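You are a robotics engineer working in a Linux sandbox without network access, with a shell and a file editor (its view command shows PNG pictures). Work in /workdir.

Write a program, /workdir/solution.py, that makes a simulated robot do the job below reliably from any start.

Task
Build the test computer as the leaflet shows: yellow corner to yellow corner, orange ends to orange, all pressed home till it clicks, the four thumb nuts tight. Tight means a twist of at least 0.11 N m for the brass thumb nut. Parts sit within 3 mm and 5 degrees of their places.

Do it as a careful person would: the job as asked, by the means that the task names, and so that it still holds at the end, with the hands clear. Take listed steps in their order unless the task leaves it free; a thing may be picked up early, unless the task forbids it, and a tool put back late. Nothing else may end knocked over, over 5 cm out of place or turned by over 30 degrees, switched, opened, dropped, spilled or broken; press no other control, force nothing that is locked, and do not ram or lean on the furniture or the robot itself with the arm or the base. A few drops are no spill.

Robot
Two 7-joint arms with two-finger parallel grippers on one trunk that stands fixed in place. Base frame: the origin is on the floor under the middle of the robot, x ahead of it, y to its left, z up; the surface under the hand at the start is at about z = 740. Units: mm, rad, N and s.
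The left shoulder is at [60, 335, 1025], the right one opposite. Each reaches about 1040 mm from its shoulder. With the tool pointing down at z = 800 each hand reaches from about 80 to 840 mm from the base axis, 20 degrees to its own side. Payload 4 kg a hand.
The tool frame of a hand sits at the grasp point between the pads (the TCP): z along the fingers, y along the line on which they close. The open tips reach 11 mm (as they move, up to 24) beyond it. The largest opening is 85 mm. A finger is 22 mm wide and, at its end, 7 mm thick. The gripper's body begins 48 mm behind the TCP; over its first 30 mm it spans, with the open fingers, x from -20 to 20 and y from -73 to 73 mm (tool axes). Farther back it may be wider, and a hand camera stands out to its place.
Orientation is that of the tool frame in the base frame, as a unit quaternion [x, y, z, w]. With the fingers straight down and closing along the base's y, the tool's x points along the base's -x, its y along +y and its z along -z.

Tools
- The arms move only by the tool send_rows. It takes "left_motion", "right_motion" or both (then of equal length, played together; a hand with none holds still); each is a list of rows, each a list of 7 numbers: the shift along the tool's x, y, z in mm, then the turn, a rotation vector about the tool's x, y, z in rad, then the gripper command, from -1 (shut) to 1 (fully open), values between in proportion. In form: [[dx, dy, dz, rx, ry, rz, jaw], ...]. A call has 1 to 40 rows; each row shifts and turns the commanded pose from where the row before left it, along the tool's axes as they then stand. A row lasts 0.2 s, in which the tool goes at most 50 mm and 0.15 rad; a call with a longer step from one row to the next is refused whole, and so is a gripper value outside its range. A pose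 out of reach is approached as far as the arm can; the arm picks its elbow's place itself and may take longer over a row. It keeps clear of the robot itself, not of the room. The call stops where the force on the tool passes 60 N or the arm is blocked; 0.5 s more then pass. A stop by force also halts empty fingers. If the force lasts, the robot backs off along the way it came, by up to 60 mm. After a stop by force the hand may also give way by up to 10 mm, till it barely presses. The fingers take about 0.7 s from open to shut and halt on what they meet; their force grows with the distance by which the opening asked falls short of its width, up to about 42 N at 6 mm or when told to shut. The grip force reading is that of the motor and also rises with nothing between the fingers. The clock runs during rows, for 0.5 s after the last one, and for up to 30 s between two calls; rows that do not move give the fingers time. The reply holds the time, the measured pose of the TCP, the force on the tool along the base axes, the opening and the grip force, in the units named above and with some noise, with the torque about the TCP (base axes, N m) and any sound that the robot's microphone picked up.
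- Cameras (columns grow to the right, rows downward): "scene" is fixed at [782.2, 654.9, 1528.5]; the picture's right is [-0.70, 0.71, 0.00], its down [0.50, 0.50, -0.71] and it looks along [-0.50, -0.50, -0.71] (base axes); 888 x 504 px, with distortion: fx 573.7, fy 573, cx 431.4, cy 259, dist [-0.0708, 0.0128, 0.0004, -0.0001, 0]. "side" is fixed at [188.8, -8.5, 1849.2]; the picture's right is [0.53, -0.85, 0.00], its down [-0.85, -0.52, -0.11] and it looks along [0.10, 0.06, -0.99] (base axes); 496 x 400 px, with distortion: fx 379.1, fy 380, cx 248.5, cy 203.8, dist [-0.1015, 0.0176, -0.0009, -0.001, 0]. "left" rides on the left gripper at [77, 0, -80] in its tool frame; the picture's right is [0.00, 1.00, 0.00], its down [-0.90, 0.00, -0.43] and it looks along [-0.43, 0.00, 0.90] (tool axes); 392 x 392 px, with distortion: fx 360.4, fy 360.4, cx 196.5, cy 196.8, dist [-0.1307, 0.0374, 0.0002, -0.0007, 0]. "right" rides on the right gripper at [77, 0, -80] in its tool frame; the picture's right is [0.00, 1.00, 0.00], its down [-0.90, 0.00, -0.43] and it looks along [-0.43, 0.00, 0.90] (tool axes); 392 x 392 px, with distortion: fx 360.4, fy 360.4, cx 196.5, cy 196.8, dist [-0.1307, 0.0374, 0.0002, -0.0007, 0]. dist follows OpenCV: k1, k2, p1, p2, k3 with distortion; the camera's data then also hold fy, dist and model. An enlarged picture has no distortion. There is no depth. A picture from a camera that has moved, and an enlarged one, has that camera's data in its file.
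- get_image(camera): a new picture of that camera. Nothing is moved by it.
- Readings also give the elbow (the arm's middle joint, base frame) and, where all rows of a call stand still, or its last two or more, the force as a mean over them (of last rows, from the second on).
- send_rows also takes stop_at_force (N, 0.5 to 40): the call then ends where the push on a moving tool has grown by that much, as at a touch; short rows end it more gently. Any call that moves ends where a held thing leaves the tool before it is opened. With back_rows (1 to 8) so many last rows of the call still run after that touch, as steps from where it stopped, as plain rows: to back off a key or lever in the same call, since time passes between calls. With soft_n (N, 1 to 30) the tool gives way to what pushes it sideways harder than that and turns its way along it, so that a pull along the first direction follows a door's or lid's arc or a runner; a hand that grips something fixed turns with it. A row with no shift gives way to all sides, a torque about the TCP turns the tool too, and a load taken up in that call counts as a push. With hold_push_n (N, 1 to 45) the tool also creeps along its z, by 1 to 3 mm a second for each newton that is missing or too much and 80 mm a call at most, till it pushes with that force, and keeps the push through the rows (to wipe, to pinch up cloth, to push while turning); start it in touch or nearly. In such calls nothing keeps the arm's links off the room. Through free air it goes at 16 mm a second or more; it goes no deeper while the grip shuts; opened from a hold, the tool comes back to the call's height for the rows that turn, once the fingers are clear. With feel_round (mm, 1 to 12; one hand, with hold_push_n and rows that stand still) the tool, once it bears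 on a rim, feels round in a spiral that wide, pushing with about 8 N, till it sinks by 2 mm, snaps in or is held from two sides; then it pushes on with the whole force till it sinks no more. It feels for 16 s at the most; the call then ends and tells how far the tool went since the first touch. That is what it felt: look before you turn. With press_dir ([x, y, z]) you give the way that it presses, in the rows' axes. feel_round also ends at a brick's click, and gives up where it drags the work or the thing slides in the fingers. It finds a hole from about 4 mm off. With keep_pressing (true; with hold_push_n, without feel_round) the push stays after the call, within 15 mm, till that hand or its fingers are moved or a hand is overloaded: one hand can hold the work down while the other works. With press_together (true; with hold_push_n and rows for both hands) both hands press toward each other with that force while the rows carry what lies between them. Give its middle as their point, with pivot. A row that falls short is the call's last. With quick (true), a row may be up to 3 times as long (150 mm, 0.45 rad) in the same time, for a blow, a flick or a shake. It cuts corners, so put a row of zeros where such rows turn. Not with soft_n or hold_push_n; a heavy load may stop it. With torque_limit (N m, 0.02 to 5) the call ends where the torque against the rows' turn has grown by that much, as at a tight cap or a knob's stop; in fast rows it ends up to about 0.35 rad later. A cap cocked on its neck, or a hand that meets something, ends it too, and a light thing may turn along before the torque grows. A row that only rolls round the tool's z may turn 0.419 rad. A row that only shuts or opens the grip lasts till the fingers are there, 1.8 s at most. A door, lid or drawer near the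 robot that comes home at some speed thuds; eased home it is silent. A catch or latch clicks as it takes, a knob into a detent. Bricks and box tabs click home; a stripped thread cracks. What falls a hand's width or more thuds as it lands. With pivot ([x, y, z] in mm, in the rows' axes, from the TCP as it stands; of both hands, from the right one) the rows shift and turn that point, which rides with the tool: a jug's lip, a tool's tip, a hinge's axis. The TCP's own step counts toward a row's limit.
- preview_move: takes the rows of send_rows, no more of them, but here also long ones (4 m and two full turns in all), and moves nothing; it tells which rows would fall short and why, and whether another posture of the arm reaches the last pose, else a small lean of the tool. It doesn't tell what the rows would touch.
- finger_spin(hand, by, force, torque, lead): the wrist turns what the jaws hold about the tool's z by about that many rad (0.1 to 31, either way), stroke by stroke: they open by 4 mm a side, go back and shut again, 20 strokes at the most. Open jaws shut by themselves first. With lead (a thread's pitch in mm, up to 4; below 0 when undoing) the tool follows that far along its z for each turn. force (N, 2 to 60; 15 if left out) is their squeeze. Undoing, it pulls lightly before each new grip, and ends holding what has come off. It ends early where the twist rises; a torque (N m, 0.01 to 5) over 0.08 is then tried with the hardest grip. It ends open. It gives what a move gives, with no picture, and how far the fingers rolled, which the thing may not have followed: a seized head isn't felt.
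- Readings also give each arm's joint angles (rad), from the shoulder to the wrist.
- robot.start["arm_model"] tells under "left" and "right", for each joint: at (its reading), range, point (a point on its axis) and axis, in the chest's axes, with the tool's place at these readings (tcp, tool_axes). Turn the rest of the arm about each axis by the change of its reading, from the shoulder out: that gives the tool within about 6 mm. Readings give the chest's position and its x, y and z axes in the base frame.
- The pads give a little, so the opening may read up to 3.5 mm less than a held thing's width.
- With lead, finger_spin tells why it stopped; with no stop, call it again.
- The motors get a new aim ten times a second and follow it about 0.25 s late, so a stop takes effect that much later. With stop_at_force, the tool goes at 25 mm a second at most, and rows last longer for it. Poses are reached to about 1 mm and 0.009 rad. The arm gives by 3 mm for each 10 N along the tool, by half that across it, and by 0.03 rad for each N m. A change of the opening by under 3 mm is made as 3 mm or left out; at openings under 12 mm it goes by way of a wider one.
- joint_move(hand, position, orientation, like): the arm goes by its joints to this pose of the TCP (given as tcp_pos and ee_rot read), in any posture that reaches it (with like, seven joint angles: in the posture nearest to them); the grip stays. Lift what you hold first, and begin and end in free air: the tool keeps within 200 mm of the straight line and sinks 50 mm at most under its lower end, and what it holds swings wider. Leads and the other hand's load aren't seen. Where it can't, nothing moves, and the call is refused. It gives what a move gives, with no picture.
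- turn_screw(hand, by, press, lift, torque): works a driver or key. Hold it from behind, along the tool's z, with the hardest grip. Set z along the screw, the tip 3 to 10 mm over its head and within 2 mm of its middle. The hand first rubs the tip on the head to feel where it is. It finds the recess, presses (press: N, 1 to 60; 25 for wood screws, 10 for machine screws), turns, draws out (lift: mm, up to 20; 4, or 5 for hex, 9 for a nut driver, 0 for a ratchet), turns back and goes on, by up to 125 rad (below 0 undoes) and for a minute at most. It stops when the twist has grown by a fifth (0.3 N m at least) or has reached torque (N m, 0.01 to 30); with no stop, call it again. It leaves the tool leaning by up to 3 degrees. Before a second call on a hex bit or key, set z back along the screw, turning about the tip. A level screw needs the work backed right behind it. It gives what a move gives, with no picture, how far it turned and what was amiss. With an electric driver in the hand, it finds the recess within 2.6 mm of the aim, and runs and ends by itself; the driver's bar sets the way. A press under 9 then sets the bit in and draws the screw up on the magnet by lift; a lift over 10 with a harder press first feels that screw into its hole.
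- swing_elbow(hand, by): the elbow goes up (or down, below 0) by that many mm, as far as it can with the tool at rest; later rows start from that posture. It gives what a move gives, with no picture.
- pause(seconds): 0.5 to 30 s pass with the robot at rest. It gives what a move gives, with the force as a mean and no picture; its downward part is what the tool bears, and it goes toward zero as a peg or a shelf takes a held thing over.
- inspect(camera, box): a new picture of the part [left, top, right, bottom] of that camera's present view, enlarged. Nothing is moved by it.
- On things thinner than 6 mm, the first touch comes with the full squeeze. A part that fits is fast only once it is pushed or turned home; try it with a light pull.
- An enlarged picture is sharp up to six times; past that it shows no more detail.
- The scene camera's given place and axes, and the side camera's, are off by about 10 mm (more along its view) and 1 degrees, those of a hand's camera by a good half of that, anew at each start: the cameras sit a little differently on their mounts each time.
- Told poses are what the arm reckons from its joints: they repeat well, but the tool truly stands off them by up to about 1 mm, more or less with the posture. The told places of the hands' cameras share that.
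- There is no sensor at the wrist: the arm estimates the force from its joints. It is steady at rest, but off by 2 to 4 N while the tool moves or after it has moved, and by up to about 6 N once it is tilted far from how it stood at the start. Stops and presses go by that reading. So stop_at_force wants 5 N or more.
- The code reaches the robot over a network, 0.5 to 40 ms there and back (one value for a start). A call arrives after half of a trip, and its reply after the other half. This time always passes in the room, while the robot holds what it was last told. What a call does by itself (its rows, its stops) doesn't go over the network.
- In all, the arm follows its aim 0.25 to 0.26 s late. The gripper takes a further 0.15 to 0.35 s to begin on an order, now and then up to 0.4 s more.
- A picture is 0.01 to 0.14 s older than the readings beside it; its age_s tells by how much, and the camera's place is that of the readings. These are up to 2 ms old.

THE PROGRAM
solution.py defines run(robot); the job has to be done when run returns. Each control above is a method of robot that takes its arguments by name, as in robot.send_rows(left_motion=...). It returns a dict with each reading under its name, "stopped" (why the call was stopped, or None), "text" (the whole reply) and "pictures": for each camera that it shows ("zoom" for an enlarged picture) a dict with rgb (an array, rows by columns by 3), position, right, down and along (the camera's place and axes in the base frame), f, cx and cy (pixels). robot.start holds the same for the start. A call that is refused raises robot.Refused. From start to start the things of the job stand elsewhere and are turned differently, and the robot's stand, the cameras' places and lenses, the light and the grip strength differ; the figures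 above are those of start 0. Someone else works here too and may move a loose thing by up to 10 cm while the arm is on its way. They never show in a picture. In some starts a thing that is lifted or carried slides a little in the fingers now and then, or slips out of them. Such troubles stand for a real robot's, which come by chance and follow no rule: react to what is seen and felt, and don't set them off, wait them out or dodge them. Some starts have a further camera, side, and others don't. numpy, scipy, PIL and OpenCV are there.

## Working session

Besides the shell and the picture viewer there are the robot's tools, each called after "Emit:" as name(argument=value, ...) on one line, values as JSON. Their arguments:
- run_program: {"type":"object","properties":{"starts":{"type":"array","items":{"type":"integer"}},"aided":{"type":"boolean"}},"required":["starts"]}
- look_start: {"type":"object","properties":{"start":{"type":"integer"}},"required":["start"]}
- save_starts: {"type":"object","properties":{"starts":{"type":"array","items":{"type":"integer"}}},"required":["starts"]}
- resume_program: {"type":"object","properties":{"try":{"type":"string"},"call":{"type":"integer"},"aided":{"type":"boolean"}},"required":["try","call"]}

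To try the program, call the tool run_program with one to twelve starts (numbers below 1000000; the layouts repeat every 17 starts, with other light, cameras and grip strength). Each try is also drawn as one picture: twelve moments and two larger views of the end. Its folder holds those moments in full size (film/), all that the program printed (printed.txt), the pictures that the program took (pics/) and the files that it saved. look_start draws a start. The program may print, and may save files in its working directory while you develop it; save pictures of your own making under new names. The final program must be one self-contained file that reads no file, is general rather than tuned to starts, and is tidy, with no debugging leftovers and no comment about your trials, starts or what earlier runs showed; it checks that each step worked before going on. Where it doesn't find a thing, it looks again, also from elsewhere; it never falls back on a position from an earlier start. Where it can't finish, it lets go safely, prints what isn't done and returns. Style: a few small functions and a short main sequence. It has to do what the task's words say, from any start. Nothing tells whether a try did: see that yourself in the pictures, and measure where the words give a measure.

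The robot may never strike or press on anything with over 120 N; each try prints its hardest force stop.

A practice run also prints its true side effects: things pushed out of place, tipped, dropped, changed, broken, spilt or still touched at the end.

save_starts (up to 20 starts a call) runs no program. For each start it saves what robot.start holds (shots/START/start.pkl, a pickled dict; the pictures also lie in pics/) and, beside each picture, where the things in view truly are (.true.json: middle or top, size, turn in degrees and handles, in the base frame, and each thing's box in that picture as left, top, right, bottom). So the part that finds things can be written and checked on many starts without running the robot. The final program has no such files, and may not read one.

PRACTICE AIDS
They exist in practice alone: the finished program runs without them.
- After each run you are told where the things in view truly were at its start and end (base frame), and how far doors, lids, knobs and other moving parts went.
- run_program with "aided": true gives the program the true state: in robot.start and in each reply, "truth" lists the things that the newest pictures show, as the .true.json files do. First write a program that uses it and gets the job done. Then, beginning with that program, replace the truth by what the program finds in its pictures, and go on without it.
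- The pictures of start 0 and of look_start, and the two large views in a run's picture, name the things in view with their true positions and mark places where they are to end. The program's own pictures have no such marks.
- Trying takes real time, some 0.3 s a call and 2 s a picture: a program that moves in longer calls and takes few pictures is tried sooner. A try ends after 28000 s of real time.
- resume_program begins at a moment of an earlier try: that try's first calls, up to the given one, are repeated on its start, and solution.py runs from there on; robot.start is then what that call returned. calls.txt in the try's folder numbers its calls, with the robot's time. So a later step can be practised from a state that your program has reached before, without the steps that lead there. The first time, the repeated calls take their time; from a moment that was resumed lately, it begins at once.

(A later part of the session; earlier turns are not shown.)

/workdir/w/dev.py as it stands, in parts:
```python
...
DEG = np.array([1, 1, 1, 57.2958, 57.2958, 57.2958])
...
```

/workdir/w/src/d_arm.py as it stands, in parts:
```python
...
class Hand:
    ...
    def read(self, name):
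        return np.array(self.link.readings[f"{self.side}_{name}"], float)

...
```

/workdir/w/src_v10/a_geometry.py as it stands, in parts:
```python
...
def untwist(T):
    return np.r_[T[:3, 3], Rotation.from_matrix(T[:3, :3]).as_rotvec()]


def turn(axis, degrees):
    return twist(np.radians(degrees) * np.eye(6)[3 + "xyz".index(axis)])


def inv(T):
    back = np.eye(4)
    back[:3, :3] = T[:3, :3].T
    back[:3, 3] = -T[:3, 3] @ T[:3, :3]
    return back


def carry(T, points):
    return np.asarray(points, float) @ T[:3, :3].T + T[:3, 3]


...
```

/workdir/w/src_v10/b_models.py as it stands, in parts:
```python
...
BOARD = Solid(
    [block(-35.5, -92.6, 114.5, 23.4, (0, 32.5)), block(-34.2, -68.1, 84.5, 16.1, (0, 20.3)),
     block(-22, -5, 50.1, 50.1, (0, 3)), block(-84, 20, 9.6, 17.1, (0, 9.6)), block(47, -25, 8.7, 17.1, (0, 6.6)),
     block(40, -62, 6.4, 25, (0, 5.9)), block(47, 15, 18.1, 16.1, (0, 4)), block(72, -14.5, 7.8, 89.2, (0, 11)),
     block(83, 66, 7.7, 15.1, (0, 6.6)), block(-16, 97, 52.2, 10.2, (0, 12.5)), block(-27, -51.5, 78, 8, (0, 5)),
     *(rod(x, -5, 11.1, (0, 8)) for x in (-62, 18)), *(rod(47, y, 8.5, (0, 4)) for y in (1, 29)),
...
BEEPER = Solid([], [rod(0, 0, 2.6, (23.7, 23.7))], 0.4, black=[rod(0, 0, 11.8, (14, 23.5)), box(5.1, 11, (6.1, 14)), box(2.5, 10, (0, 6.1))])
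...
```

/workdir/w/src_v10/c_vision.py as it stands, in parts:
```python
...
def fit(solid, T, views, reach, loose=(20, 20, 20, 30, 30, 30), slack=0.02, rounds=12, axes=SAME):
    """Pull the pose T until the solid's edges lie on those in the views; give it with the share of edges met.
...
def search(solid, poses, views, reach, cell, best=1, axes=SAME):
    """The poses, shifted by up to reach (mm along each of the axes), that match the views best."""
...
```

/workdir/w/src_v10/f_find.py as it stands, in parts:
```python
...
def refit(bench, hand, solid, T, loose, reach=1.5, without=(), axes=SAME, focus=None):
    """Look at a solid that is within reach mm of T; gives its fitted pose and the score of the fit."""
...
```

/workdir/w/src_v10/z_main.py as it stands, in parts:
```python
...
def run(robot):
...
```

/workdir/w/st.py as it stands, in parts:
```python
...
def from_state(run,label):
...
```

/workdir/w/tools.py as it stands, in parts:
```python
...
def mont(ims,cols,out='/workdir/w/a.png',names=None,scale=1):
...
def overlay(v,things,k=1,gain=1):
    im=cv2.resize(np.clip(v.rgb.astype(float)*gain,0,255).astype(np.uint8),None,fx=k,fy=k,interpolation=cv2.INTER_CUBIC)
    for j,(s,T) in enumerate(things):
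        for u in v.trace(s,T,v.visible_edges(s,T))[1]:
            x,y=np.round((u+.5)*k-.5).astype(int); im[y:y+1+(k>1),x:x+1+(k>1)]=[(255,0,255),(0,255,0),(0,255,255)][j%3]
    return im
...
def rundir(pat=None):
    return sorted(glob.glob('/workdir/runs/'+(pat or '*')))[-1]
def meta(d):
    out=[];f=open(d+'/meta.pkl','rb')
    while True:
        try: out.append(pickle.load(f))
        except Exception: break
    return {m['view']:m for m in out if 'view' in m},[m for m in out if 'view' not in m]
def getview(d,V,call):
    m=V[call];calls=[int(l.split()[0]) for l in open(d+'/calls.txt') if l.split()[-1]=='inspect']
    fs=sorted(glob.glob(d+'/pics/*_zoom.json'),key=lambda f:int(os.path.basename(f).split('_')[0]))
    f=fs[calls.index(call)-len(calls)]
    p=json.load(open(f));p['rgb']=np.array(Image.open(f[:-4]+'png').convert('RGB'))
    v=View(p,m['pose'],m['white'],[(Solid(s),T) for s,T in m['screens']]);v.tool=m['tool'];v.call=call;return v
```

```bash
cd /workdir; cat > w/t47.py <<'E'
# wide board search on recorded aim views
exec(open('/workdir/w/st.py').read())
class B:
    def look(self,*a): return self.v
b=B()
for d in sorted(glob.glob('/workdir/runs/'+sys.argv[1])):
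    V,M=meta(d)
    for m in M:
        if 'aim_BOARD' in m.get('label','') and (m['score']<float(sys.argv[2])):
            b.v=getview(d,V,m['views'][0]); T0=m['T0']; p=V[m['views'][0]]['point']
            t=time.time(); out=[]
            for loose in ((5,5,0.1,0.1,0.1,3),):
                T,sc=refit(b,None,BOARD,T0,loose,12,[],focus=(p,80))
                out.append('%s %s %.2f'%(np.round(carry(T@inv(T0),p)-p,1),np.round(untwist(inv(T0)@T)[5]*57.3,2),sc))
            print(d[-4:],m['label'],'%.2f'%m['score'],np.round(carry(m['T']@inv(T0),p)-p,1),'->',*out,'%.1fs'%(time.time()-t),flush=True)
E
python3 w/t47.py '036_start1060' 1; python3 w/t47.py '03[56]_*' 0.53
```

```text
1060 514_aim_BOARD 0.71 [ 0.4 -0.7  0. ] -> [ 0.4 -0.7  0. ] -0.1 0.71 0.3s
1060 550_aim_BOARD 0.71 [ 0.5 -0.9  0. ] -> [ 0.5 -0.9  0. ] -0.11 0.70 0.3s
1060 583_aim_BOARD 0.77 [ 0.2 -0.7 -0. ] -> [ 0.2 -0.7 -0. ] -0.11 0.77 0.3s
1060 687_aim_BOARD 0.61 [ 0.2 -0.2 -0. ] -> [ 0.3 -0.2 -0. ] -0.12 0.62 0.2s
1060 725_aim_BOARD 0.68 [ 0.7 -0.4 -0. ] -> [ 0.7 -0.4 -0. ] -0.06 0.68 0.3s
1060 819_aim_BOARD 0.60 [ 0.5 -0.3  0.4] -> [ 0.5 -0.3  0.5] -0.04 0.60 0.3s
1060 858_aim_BOARD 0.68 [ 0.6 -0.8 -0. ] -> [ 0.6 -0.8 -0. ] -0.04 0.68 0.3s
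1060 890_aim_BOARD 0.65 [ 0.3 -0.8 -0. ] -> [ 0.3 -0.8 -0. ] -0.12 0.65 0.3s
1060 923_aim_BOARD 0.55 [ 0.6 -0.6 -0.1] -> [ 0.6 -0.6 -0.1] -0.16 0.55 0.3s
1060 958_aim_BOARD 0.54 [ 0.3 -0.5 -0. ] -> [ 0.3 -0.5  0. ] -0.11 0.54 0.3s
1060 1026_aim_BOARD 0.58 [ 0.5 -0.6  0. ] -> [ 0.5 -0.7  0. ] -0.15 0.58 0.3s
1060 1069_aim_BOARD 0.61 [ 0.8 -0.9  0. ] -> [ 0.8 -0.8  0. ] -0.1 0.60 0.3s
1060 1116_aim_BOARD 0.56 [ 0.3 -0.7 -0. ] -> [ 0.3 -0.7 -0. ] -0.15 0.56 0.3s
1060 1227_aim_BOARD 0.23 [ 0.2  0.8 -0. ] -> [ 2.2 -3.9  0. ] -0.01 0.46 0.3s
1060 1286_aim_BOARD 0.42 [-2.1 -3.8  0. ] -> [ 0.3 -5.2  0. ] -1.19 0.48 0.3s
1060 1316_aim_BOARD 0.39 [-0.5 -4.1 -0. ] -> [ 1.  -4.7  0. ] -0.71 0.43 0.3s
1021 964_aim_BOARD 0.51 [-0.4  0.3  0. ] -> [-0.4  0.4  0. ] -0.08 0.51 0.3s
1022 925_aim_BOARD 0.48 [0.2 0.1 0. ] -> [0.1 0.  0. ] 0.18 0.48 0.3s
1024 955_aim_BOARD 0.52 [-0.2  0.3  0. ] -> [-0.2  0.3  0. ] 0.03 0.52 0.3s
1025 825_aim_BOARD 0.53 [0.3 0.1 0. ] -> [0.3 0.1 0. ] -0.05 0.54 0.3s
1025 860_aim_BOARD 0.51 [0.4 0.2 0. ] -> [0.4 0.2 0. ] 0.17 0.51 0.3s
1026 967_aim_BOARD 0.49 [0.3 0.3 0. ] -> [0.3 0.3 0. ] -0.08 0.49 0.3s
1028 922_aim_BOARD 0.46 [-0.3  0.4  0. ] -> [-0.5 -0.   0. ] 0.6 0.49 0.3s
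1029 976_aim_BOARD 0.49 [-0.3  0.2  0. ] -> [-0.4  0.2 -0. ] 0.33 0.49 0.3s
1030 497_aim_BOARD 0.39 [0.6 0.2 0. ] -> [ 0.7 -1.2  0.1] -0.15 0.69 0.3s
1030 940_aim_BOARD 0.52 [ 0.5 -1.1  0. ] -> [ 0.6 -1.1  0. ] -0.08 0.52 0.3s
1031 1158_aim_BOARD 0.51 [-0.9  0.2  0. ] -> [-1.   0.5  0. ] 0.34 0.52 0.3s
1032 1097_aim_BOARD 0.48 [ 0.2 -0.2  0. ] -> [0.4 0.1 0. ] -0.3 0.43 0.3s
1036 947_aim_BOARD 0.51 [ 0.3 -0.8  0. ] -> [ 0.3 -0.8  0. ] 0.01 0.51 0.3s
1040 654_aim_BOARD 0.39 [-0.9 -0.4  0. ] -> [-2.2  0.7  0.1] 0.06 0.44 0.3s
1040 1033_aim_BOARD 0.50 [-1.3  0.5  0. ] -> [-1.3  0.5  0. ] -0.27 0.51 0.3s
1040 1094_aim_BOARD 0.53 [-0.7  0.7  0.1] -> [-0.7  0.7  0.1] -0.08 0.52 0.3s
1040 1166_aim_BOARD 0.43 [-1.7  1.   0. ] -> [-2.   1.1  0. ] -0.19 0.46 0.2s
1044 550_aim_BOARD 0.50 [-0.4 -0.3 -0. ] -> [-0.4 -0.3 -0. ] -0.09 0.50 0.3s
1044 1039_aim_BOARD 0.45 [-0.2 -0.3  0. ] -> [-0.2 -0.3  0. ] 0.16 0.46 0.3s
1044 1110_aim_BOARD 0.46 [-0.  -0.1 -0. ] -> [-0.1 -0.   0. ] 0.01 0.46 0.2s
1050 987_aim_BOARD 0.47 [-0.5 -0.3  0. ] -> [-0.7 -0.7 -0. ] 0.59 0.54 0.3s
1051 908_aim_BOARD 0.49 [-0.   0.3  0. ] -> [-0.   0.3  0. ] 0.17 0.50 0.3s
1060 1227_aim_BOARD 0.23 [ 0.2  0.8 -0. ] -> [ 2.2 -3.9  0. ] -0.01 0.46 0.2s
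1060 1286_aim_BOARD 0.42 [-2.1 -3.8  0. ] -> [ 0.3 -5.2  0. ] -1.19 0.48 0.3s
1060 1316_aim_BOARD 0.39 [-0.5 -4.1 -0. ] -> [ 1.  -4.7  0. ] -0.71 0.43 0.3s
```

```bash
cd /workdir; cat > w/t48.py <<'E'
exec(open('/workdir/w/st.py').read())
for name in ('CARD','MEMORY','COOLER','FAN','BOARD'):
    rows=[]
    for d in sorted(glob.glob('/workdir/runs/03[56]_*')):
        V,M=meta(d)
        for m in M:
            if m.get('label','').endswith('grasp_'+name):
                T=m['T']; T0=m['T0']
                rows.append((np.degrees(T[2,0]),np.degrees(T[2,1]),np.degrees(T0[2,0]),np.degrees(T0[2,1]),m['score']))
    rows=np.array(rows); print(name,len(rows),'median',np.median(rows,0),'sd',1.48*np.median(np.abs(rows-np.median(rows,0)),0))
    if name in('CARD',): print(rows.T[:2])
E
python3 w/t48.py
```

```text
CARD 21 median [ 0.5  -0.06  0.29 -0.21  0.68] sd [0.32 0.51 0.21 0.18 0.02]
[[  0.29 -56.58 -33.02   0.07  56.96  41.18   0.61   0.51   0.18   0.5    0.59   0.44   0.17   0.42   0.65   0.75   1.02   0.36   0.31   0.61   0.87]
 [ -0.6    1.36 -24.95  -0.69  -2.91  -0.77  -0.39  -0.33   0.07   0.22  -0.16  -0.01   0.69  -0.06   0.15   0.38   0.39   0.05  -0.7    0.29  -0.06]]
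MEMORY 36 median [-0.07  3.14  0.07  2.99  0.78] sd [0.2  0.73 0.12 0.95 0.1 ]
COOLER 20 median [ 0.01  0.02 -0.02  0.01  0.64] sd [0.1  0.11 0.09 0.2  0.05]
FAN 19 median [-0.07 -0.12  0.19 -0.03  0.52] sd [0.07 0.39 0.26 0.05 0.09]
BOARD 18 median [-0.05 -0.06 -0.05  0.1   0.6 ] sd [0.14 0.16 0.1  0.11 0.03]
```

```bash
cd /workdir; cat > w/t49.py <<'E'
# board fits in the remembered top views
exec(open('/workdir/w/st.py').read())
for d in sorted(glob.glob('/workdir/runs/'+sys.argv[1])):
    V,M=meta(d); run=d.split('/')[-1]
    marks=[(int(l.split(' call ')[1].split()[0]),int(l.split('before ')[1].split()[0])) for l in open(d+'/log.txt') if 'CHECKPOINT' in l]
    out=[]
    for c,k in marks[1:]:
        call=min(v for v in V if v>c and V[v]['radius']==165)
        b=from_state(run,k); v=getview(d,V,call); T0=b.board.pose
        v.screens=v.screens+[(p.solid,p.pose) for p in b.parts[1:] if p.seated]
        g=search(BOARD,[T0@turn('z',a) for a in range(-4,5)],[v],(14,14,0),2)[0]
        T,sc=fit(BOARD,g,[v],3,(5,5,0.01,0.01,0.01,5),rounds=16)
        e=untwist(inv(T0)@T)*DEG
        out.append('%d%s(%.1f %.1f %.1f° %.0f)'%(k,V[call]['side'][0],e[0],e[1],e[5],sc*100))
    print(run[-4:],*out,flush=True)
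E
python3 w/t49.py '036_start10[456]0'; python3 w/t49.py '03*_start10[23][18]'
```

```text
1040 1l(-0.7 -0.6 -0.1° 56) 2l(-0.1 -0.4 -0.0° 57) 3l(-0.2 -0.2 -0.0° 56) 4l(-0.1 1.6 -0.1° 56) 5l(-0.2 -0.1 -0.0° 56) 6l(-0.1 -0.2 -0.0° 56) 7l(-0.8 -0.0 -0.1° 56) 8l(-0.7 0.3 -0.1° 57) 9l(-1.2 0.4 -0.1° 56) 10l(-1.4 0.7 -0.0° 55) 11l(-1.5 1.4 -0.0° 54) 12l(-1.3 0.7 -0.1° 57) 13l(-1.2 0.7 -0.1° 56) 14l(-1.2 0.7 -0.1° 56) 15l(-0.7 -0.0 -0.1° 58) 16l(-0.6 -0.1 -0.1° 56)
1050 1r(0.1 -0.5 0.0° 65) 2r(0.1 -0.4 -0.0° 65) 3r(-0.7 -0.2 0.3° 64) 4r(-1.0 -0.2 0.4° 63) 5r(-1.0 -0.1 0.4° 62) 6l(-0.3 0.5 0.3° 62) 7l(-0.7 0.5 0.3° 61) 8l(-0.3 0.3 0.3° 62) 9l(-0.3 0.3 0.3° 62) 10l(-0.6 0.2 0.3° 63) 11r(-0.9 -0.0 0.3° 63) 12l(-0.5 0.4 0.3° 60) 13l(-0.4 0.2 0.3° 59) 14l(-0.5 0.3 0.3° 58) 15l(-0.5 0.2 0.3° 61) 16l(-0.3 0.2 0.3° 58)
1060 1l(0.3 -0.2 -0.0° 68) 2l(0.3 -0.1 0.0° 68) 3r(0.7 -0.7 -0.1° 64) 4r(0.7 -0.5 -0.1° 60) 5r(0.2 -0.4 -0.1° 58) 6r(0.6 -0.5 -0.1° 59) 7r(0.7 -0.6 -0.1° 58) 8l(0.5 -0.6 -0.1° 66) 9r(0.2 -0.3 -0.1° 58) 10r(0.4 -0.2 -0.1° 57) 11r(0.4 -0.3 -0.1° 57) 12r(0.3 -0.6 -0.1° 58) 13r(0.1 -0.8 -0.1° 57) 14r(0.8 -0.4 -0.1° 53) 15r(0.3 -0.6 -0.1° 54) 16r(0.5 -3.9 -1.3° 45)
1021 1r(-0.4 0.1 0.0° 59) 2r(-0.3 0.2 0.0° 59) 3r(-0.2 -0.1 0.0° 59) 4r(-0.2 0.4 -0.1° 59) 5r(-0.0 0.5 -0.1° 58) 6l(0.3 0.7 -0.2° 60) 7l(0.3 0.6 -0.2° 58) 8l(0.5 0.4 -0.2° 59) 9l(0.3 0.5 -0.1° 58) 10r(0.1 0.2 -0.1° 58) 11r(0.2 0.5 -0.1° 58) 12r(0.1 0.2 -0.1° 59) 13r(0.1 0.1 -0.1° 59) 14r(-0.0 0.3 -0.1° 54) 15r(0.2 0.5 -0.1° 57) 16l(0.4 0.5 -0.2° 59)
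1028 1l(0.1 0.2 -0.0° 62) 2l(-0.0 0.3 -0.0° 62) 3l(-0.1 0.6 0.1° 62) 4l(-0.5 0.8 0.1° 64) 5l(-0.4 0.6 0.1° 62) 6l(-0.3 0.7 0.1° 62) 7l(-0.2 0.6 0.1° 61) 8l(-0.3 0.8 0.1° 63) 9r(-0.4 1.6 0.3° 53) 10l(-0.5 0.7 0.1° 62) 11r(-0.4 1.6 0.3° 52) 12l(-0.2 0.6 0.1° 62) 13l(-0.2 0.9 0.1° 60) 14l(-0.0 0.9 0.0° 59) 15l(0.1 0.8 0.1° 59) 16l(-0.2 1.2 0.1° 58)
1031 1l(-0.3 0.0 0.0° 65) 2l(-0.0 0.1 0.1° 65) 3l(-0.1 -0.3 0.0° 64) 4l(0.0 -0.3 -0.0° 63) 5l(0.1 -0.2 -0.0° 63) 6l(-0.0 -0.5 -0.0° 63) 7l(0.1 -0.2 -0.1° 64) 8l(-0.0 -0.2 -0.0° 62) 9l(0.4 -0.4 -0.1° 65) 10l(0.1 -0.4 -0.0° 66) 11l(-0.2 -0.1 -0.0° 67) 12l(-0.0 -0.2 -0.0° 64) 13l(0.2 -0.4 -0.0° 63) 14l(0.1 -0.5 -0.0° 62) 15l(0.3 -0.3 -0.1° 64) 16l(0.2 -0.8 -0.1° 58)
```

```bash
cd /workdir; for r in 1030 1032; do grep -B5 -A3 "out of the" runs/036_start$r/log.txt | cut -c1-190; done; grep -B6 -A3 "TROUBLE" runs/036_start1031/log.txt runs/036_start1040/log.txt runs/036_start1051/log.txt -h | cut -c1-190
```

```text
[702 1308 c113]   refit grasp BEEPER moved [ 0.6 -0.7 -0. ] [-0.5 -0.1  0.4] score 0.56
[708 1317 c113]   grasped beeper module width 12.0 of 11.8
[716 1331 c114]   refit check_hold BEEPER moved [ 0.5 -0.   0. ] [-0.1  0.2  0. ] score 0.32
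[721 1336 c114]   survey check_hold got 1 of 2
[721 1336 c114]   side check 2 views 0.45 [ 1.2  0.1 -0.5] [ -6.9   2.3 -11.5]
[721 1336 c114]   TROUBLE travel out of the right arm's reach
[721 1336 c114]   put_away beeper module
[726 1348 c115]     feel set_down 7 False short by [0.6 0.8 1.4] F [-0.8  1.5  2.7]
[726 1348 c115]   release beeper module [ 80.5 260.4 -27.1] tilt 2 F [-0.8  1.5  2.7] w 12.0
[732 1381 c105]   refit grasp BEEPER moved [ 0.4 -0.7 -0. ] [-0.3 -0.1 -0.1] score 0.56
[738 1389 c105]   grasped beeper module width 12.0 of 11.8
[746 1403 c106]   refit check_hold BEEPER moved [ 0.9  0.  -0. ] [-0.  -0.1  0. ] score 0.25
[747 1403 c106]   survey check_hold got 0 of 2
[747 1403 c106]   side check 1 views 0.51 [-5. -0.  9.] [11.2  1.1 15.1]
[747 1403 c106]   TROUBLE travel out of the right arm's reach
[747 1403 c106]   put_away beeper module
[751 1417 c106]     feel set_down 7 False short by [0.8 0.7 0.9] F [-0.3 -3.5 -0.3]
[751 1417 c106]   release beeper module [-30.9 252.6 -22.1] tilt 90 F [-0.3 -3.5 -0.3] w 12.0
--
[804 1506 c117]   refit grasp BEEPER moved [-0.6 -0.4  0. ] [ 0.3 -0.4 -0.1] score 0.64
[810 1514 c117]   grasped beeper module width 12.0 of 11.8
[816 1524 c117]   refit check_hold BEEPER moved [-0.6  0.   0. ] [-0.1  0.2  0.1] score 0.38
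[817 1524 c117]   survey check_hold got 0 of 2
[817 1524 c118]   side check 1 views 0.57 [-4.9 -0.1  6. ] [-46.1  -1.1  25.9]
[817 1524 c118]   TROUBLE travel out of the right arm's reach
[817 1524 c118]   put_away beeper module
[820 1535 c118]     feel set_down 7 False short by [0.4 0.3 0.6] F [-1.8 -0.1  4.6]
[820 1535 c118]   release beeper module [-31.3 268.6 -22.2] tilt 90 F [-1.8 -0.1  4.6] w 12.0
--
[896 1652 c131]   narrow route left False take_post visit
[897 1657 c133]   narrow route left False take_post visit
[897 1657 c133]   TROUBLE travel no free way for the left arm
[897 1657 c133]   survey check_hold got 1 of 2
[897 1657 c134]   side check 2 views 0.48 [ 3.6  0.  -3.8] [-26.7   1.6  30.6]
[897 1657 c134]   TROUBLE travel out of the right arm's reach
[897 1657 c134]   put_away beeper module
[899 1667 c134]     feel set_down 7 False short by [-0.   0.3  0.6] F [ 0.6  0.3 -0.3]
[899 1667 c134]   release beeper module [-39.4 271.7 -25.2] tilt 74 F [ 0.6  0.3 -0.3] w 12.0
[339 438 c78]   refit grasp NUT moved [-0.1  0.3  0. ] [ 0.1 -0.3 -0.1] score 0.6
[345 446 c78]   grasped thumb nut width 15.6 of 16.0
[352 455 c79]   refit check_hold NUT moved [-1.7  0.  -0. ] [ 0.1  0.9 -0.1] score 0.54
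[356 458 c79]   survey check_hold got 1 of 2
[356 458 c79]   side check 2 views 0.76 [-0.1 -0.1 -2.8] [ -2.6  -0.3 -14.8]
[357 458 c80]   refit aim STUD moved [-0.9 -0.2  0. ] [-0.  0. -0.] score 0.59
[357 458 c80]   TROUBLE place the thumb nut has slid too far in the fingers
[357 458 c80]   put_away thumb nut
[360 470 c80]     feel set_down 7 True short by [ 0.3 -1.3  1.5] F [-0.5  0.4  0.1]
[360 470 c80]   release thumb nut [-139.6  207.1  -27.2] tilt 1 F [-0.5  0.4  0.1] w 15.6
--
[1127 1984 c174]   grasped video card width 17.7 of 17.1
[1133 1991 c174]   refit check_hold CARD moved [ 0.3  0.1 -0. ] [ 0.5  0.1 -0.3] score 0.67
[1134 1991 c174]   refit aim BOARD moved [-0.9  0.4  0. ] [ 0. -0. -0.] score 0.53
[1143 2004 c174]     insert feel:[ 0.1 -0.4  8.1] 19:[ 0.7 -0.9  6.3] F4 34:[ 1.1 -0.8  5.9] F5
[1145 2006 c174]    spots False
[1149 2009 c174]   refit check_hold CARD moved [ 0.2  0.1 -0. ] [ 0.1  0.7 -0. ] score 0.65
[1153 2014 c174]   TROUBLE travel the other arm is in the way
[1153 2014 c174]   TROUBLE travel the other arm is in the way
[1153 2014 c174]   survey check_hold got 1 of 2
[1153 2014 c175]   side check 2 views 0.62 [ 0.1 -0.1 -1.5] [-0.3  0.4  0.1]
[1157 2020 c175]   refit check_hold CARD moved [ 0.1  0.1 -0. ] [ 0.2  0.3 -0.3] score 0.69
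--
[292 389 c65]   release thumb nut [ -0.  265.9 -19.7] tilt 90 F [-0.2 -0.4  3.3] w 15.7
[300 399 c66]   watch
[310 412 c68]   recognise thumb nut None 0 [  0. 260.] 3 views 0.65 L 1 [ 1.000e-01  2.654e+02 -1.970e+01] tilt 90 mid [399.3 375.7 757.6]
[310 412 c68]   plan thumb nut [ 1.000e-01  2.654e+02 -1.970e+01] tilt 90 ready slant 51 left cost 16.2 w 16 open 30/30 slant at goal 40
[313 420 c69]   refit grasp NUT moved [0.4 0.6 0. ] [ 0.1  0.  -0.4] score 0.6
[317 427 c69]     feel <genexpr> 9 True short by [ 0.9 -2.7  1.9] F [0.2 2.3 1.3]
[326 439 c69]   TROUBLE grasp the fingers missed the thumb nut
[332 449 c69]   watch
[344 463 c71]   recognise thumb nut None 0 [  0. 259.] 3 views 0.01 L 1 [ 18.3 249.   -9.7] tilt 150 mid [415.1 369.1 761.7]
[347 469 c71]   changes 271 347 []
--
[725 1328 c116] CHECKPOINT before 7 wireless module call 725 MB 271
[734 1345 c116]   watch
[734 1345 c124]   plan wireless module [-171.2 -333.1  -27.4] tilt 89 ready slant 12 right cost 5.3 w 33 open 47/45 slant at goal 24 left cost 11.4 w 30 open 44/44 slant at goal 0
[737 1358 c124]   refit grasp WIRELESS moved [-1.7  0.2 -0. ] [ 0.1  2.  -0.1] score 0.66
[743 1366 c124]   grasped wireless module width 33.2 of 33.4
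[751 1379 c125]   refit check_hold WIRELESS moved [-0.8 -0.1 -0. ] [-0.1 -0.4 -0.3] score 0.61
[756 1386 c125]   TROUBLE travel the other arm is in the way
[760 1397 c126]   side check 3 views 0.66 [-0.6 -0.1 -0.6] [ 0.3  0.2 -0.5]
[761 1399 c127]   narrow route left False approach grasp
[765 1413 c129]   refit grasp WIRELESS moved [1.6 0.  0. ] [-0.3 -0.5 -0.3] score 0.57
--
[550 1040 c79]   release chipset heat sink [47.  15.1  0.2] tilt 0 F [1.1 2.9 4.2] w 36.0
[553 1043 c79]   placed, clicks 1
[554 1044 c79] CHECKPOINT before 7 wireless module call 554 MB 251
[560 1052 c79]   watch
[560 1052 c94]   plan wireless module [-160.3 -169.   -23.2] tilt 90 ready slant 0 left cost 9.5 w 30 open 44/42 slant at goal 44 right cost 5.5 w 8 open 22/22 slant at goal 0
[564 1075 c94]   refit grasp WIRELESS moved [ 0.7  0.3 -0. ] [0.  0.  0.1] score 0.71
[573 1089 c94]   TROUBLE grasp the fingers missed the wireless module
[577 1097 c95]   watch
[587 1110 c98]   recognise wireless module None 0 [-150. -164.] 3 views 0.65 L 1 [-160.2 -169.4  -24. ] tilt 90 mid [ 252.5 -145.1  754.1]
[587 1110 c115]   plan wireless module [-160.2 -169.4  -24. ] tilt 90 ready slant 20 right cost 10.7 w 33 open 47/45 slant at goal 33 left cost 13.5 w 30 open 44/44 slant at goal 0
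```

```bash
cd /workdir; cat > w/t50.py <<'E'
exec(open('/workdir/w/tools.py').read())
ims=[];names=[]
for run,calls in (('036_start1032',(746,747,816,817)),('035_start1020',(796,797)),('036_start1030',(716,721))):
    d=rundir(run);V,M=meta(d)
    for m in M:
        if 'label' in m and int(m['label'].split('_')[0]) in calls and 'BEEPER' in m['label']:
            for c in m['views'][:2]:
                v=getview(d,V,c); g=float(2.2)
                ims.append(overlay(v,[(BEEPER,m['T'])]+([(BEEPER,m['T0'])] if 'T0' in m else []),1,g)); names.append('%s %s %.2f'%(run[-4:],m['label'],m['score']))
mont(ims,3,names=names)
E
python3 w/t50.py
```

```text
(no output)
```

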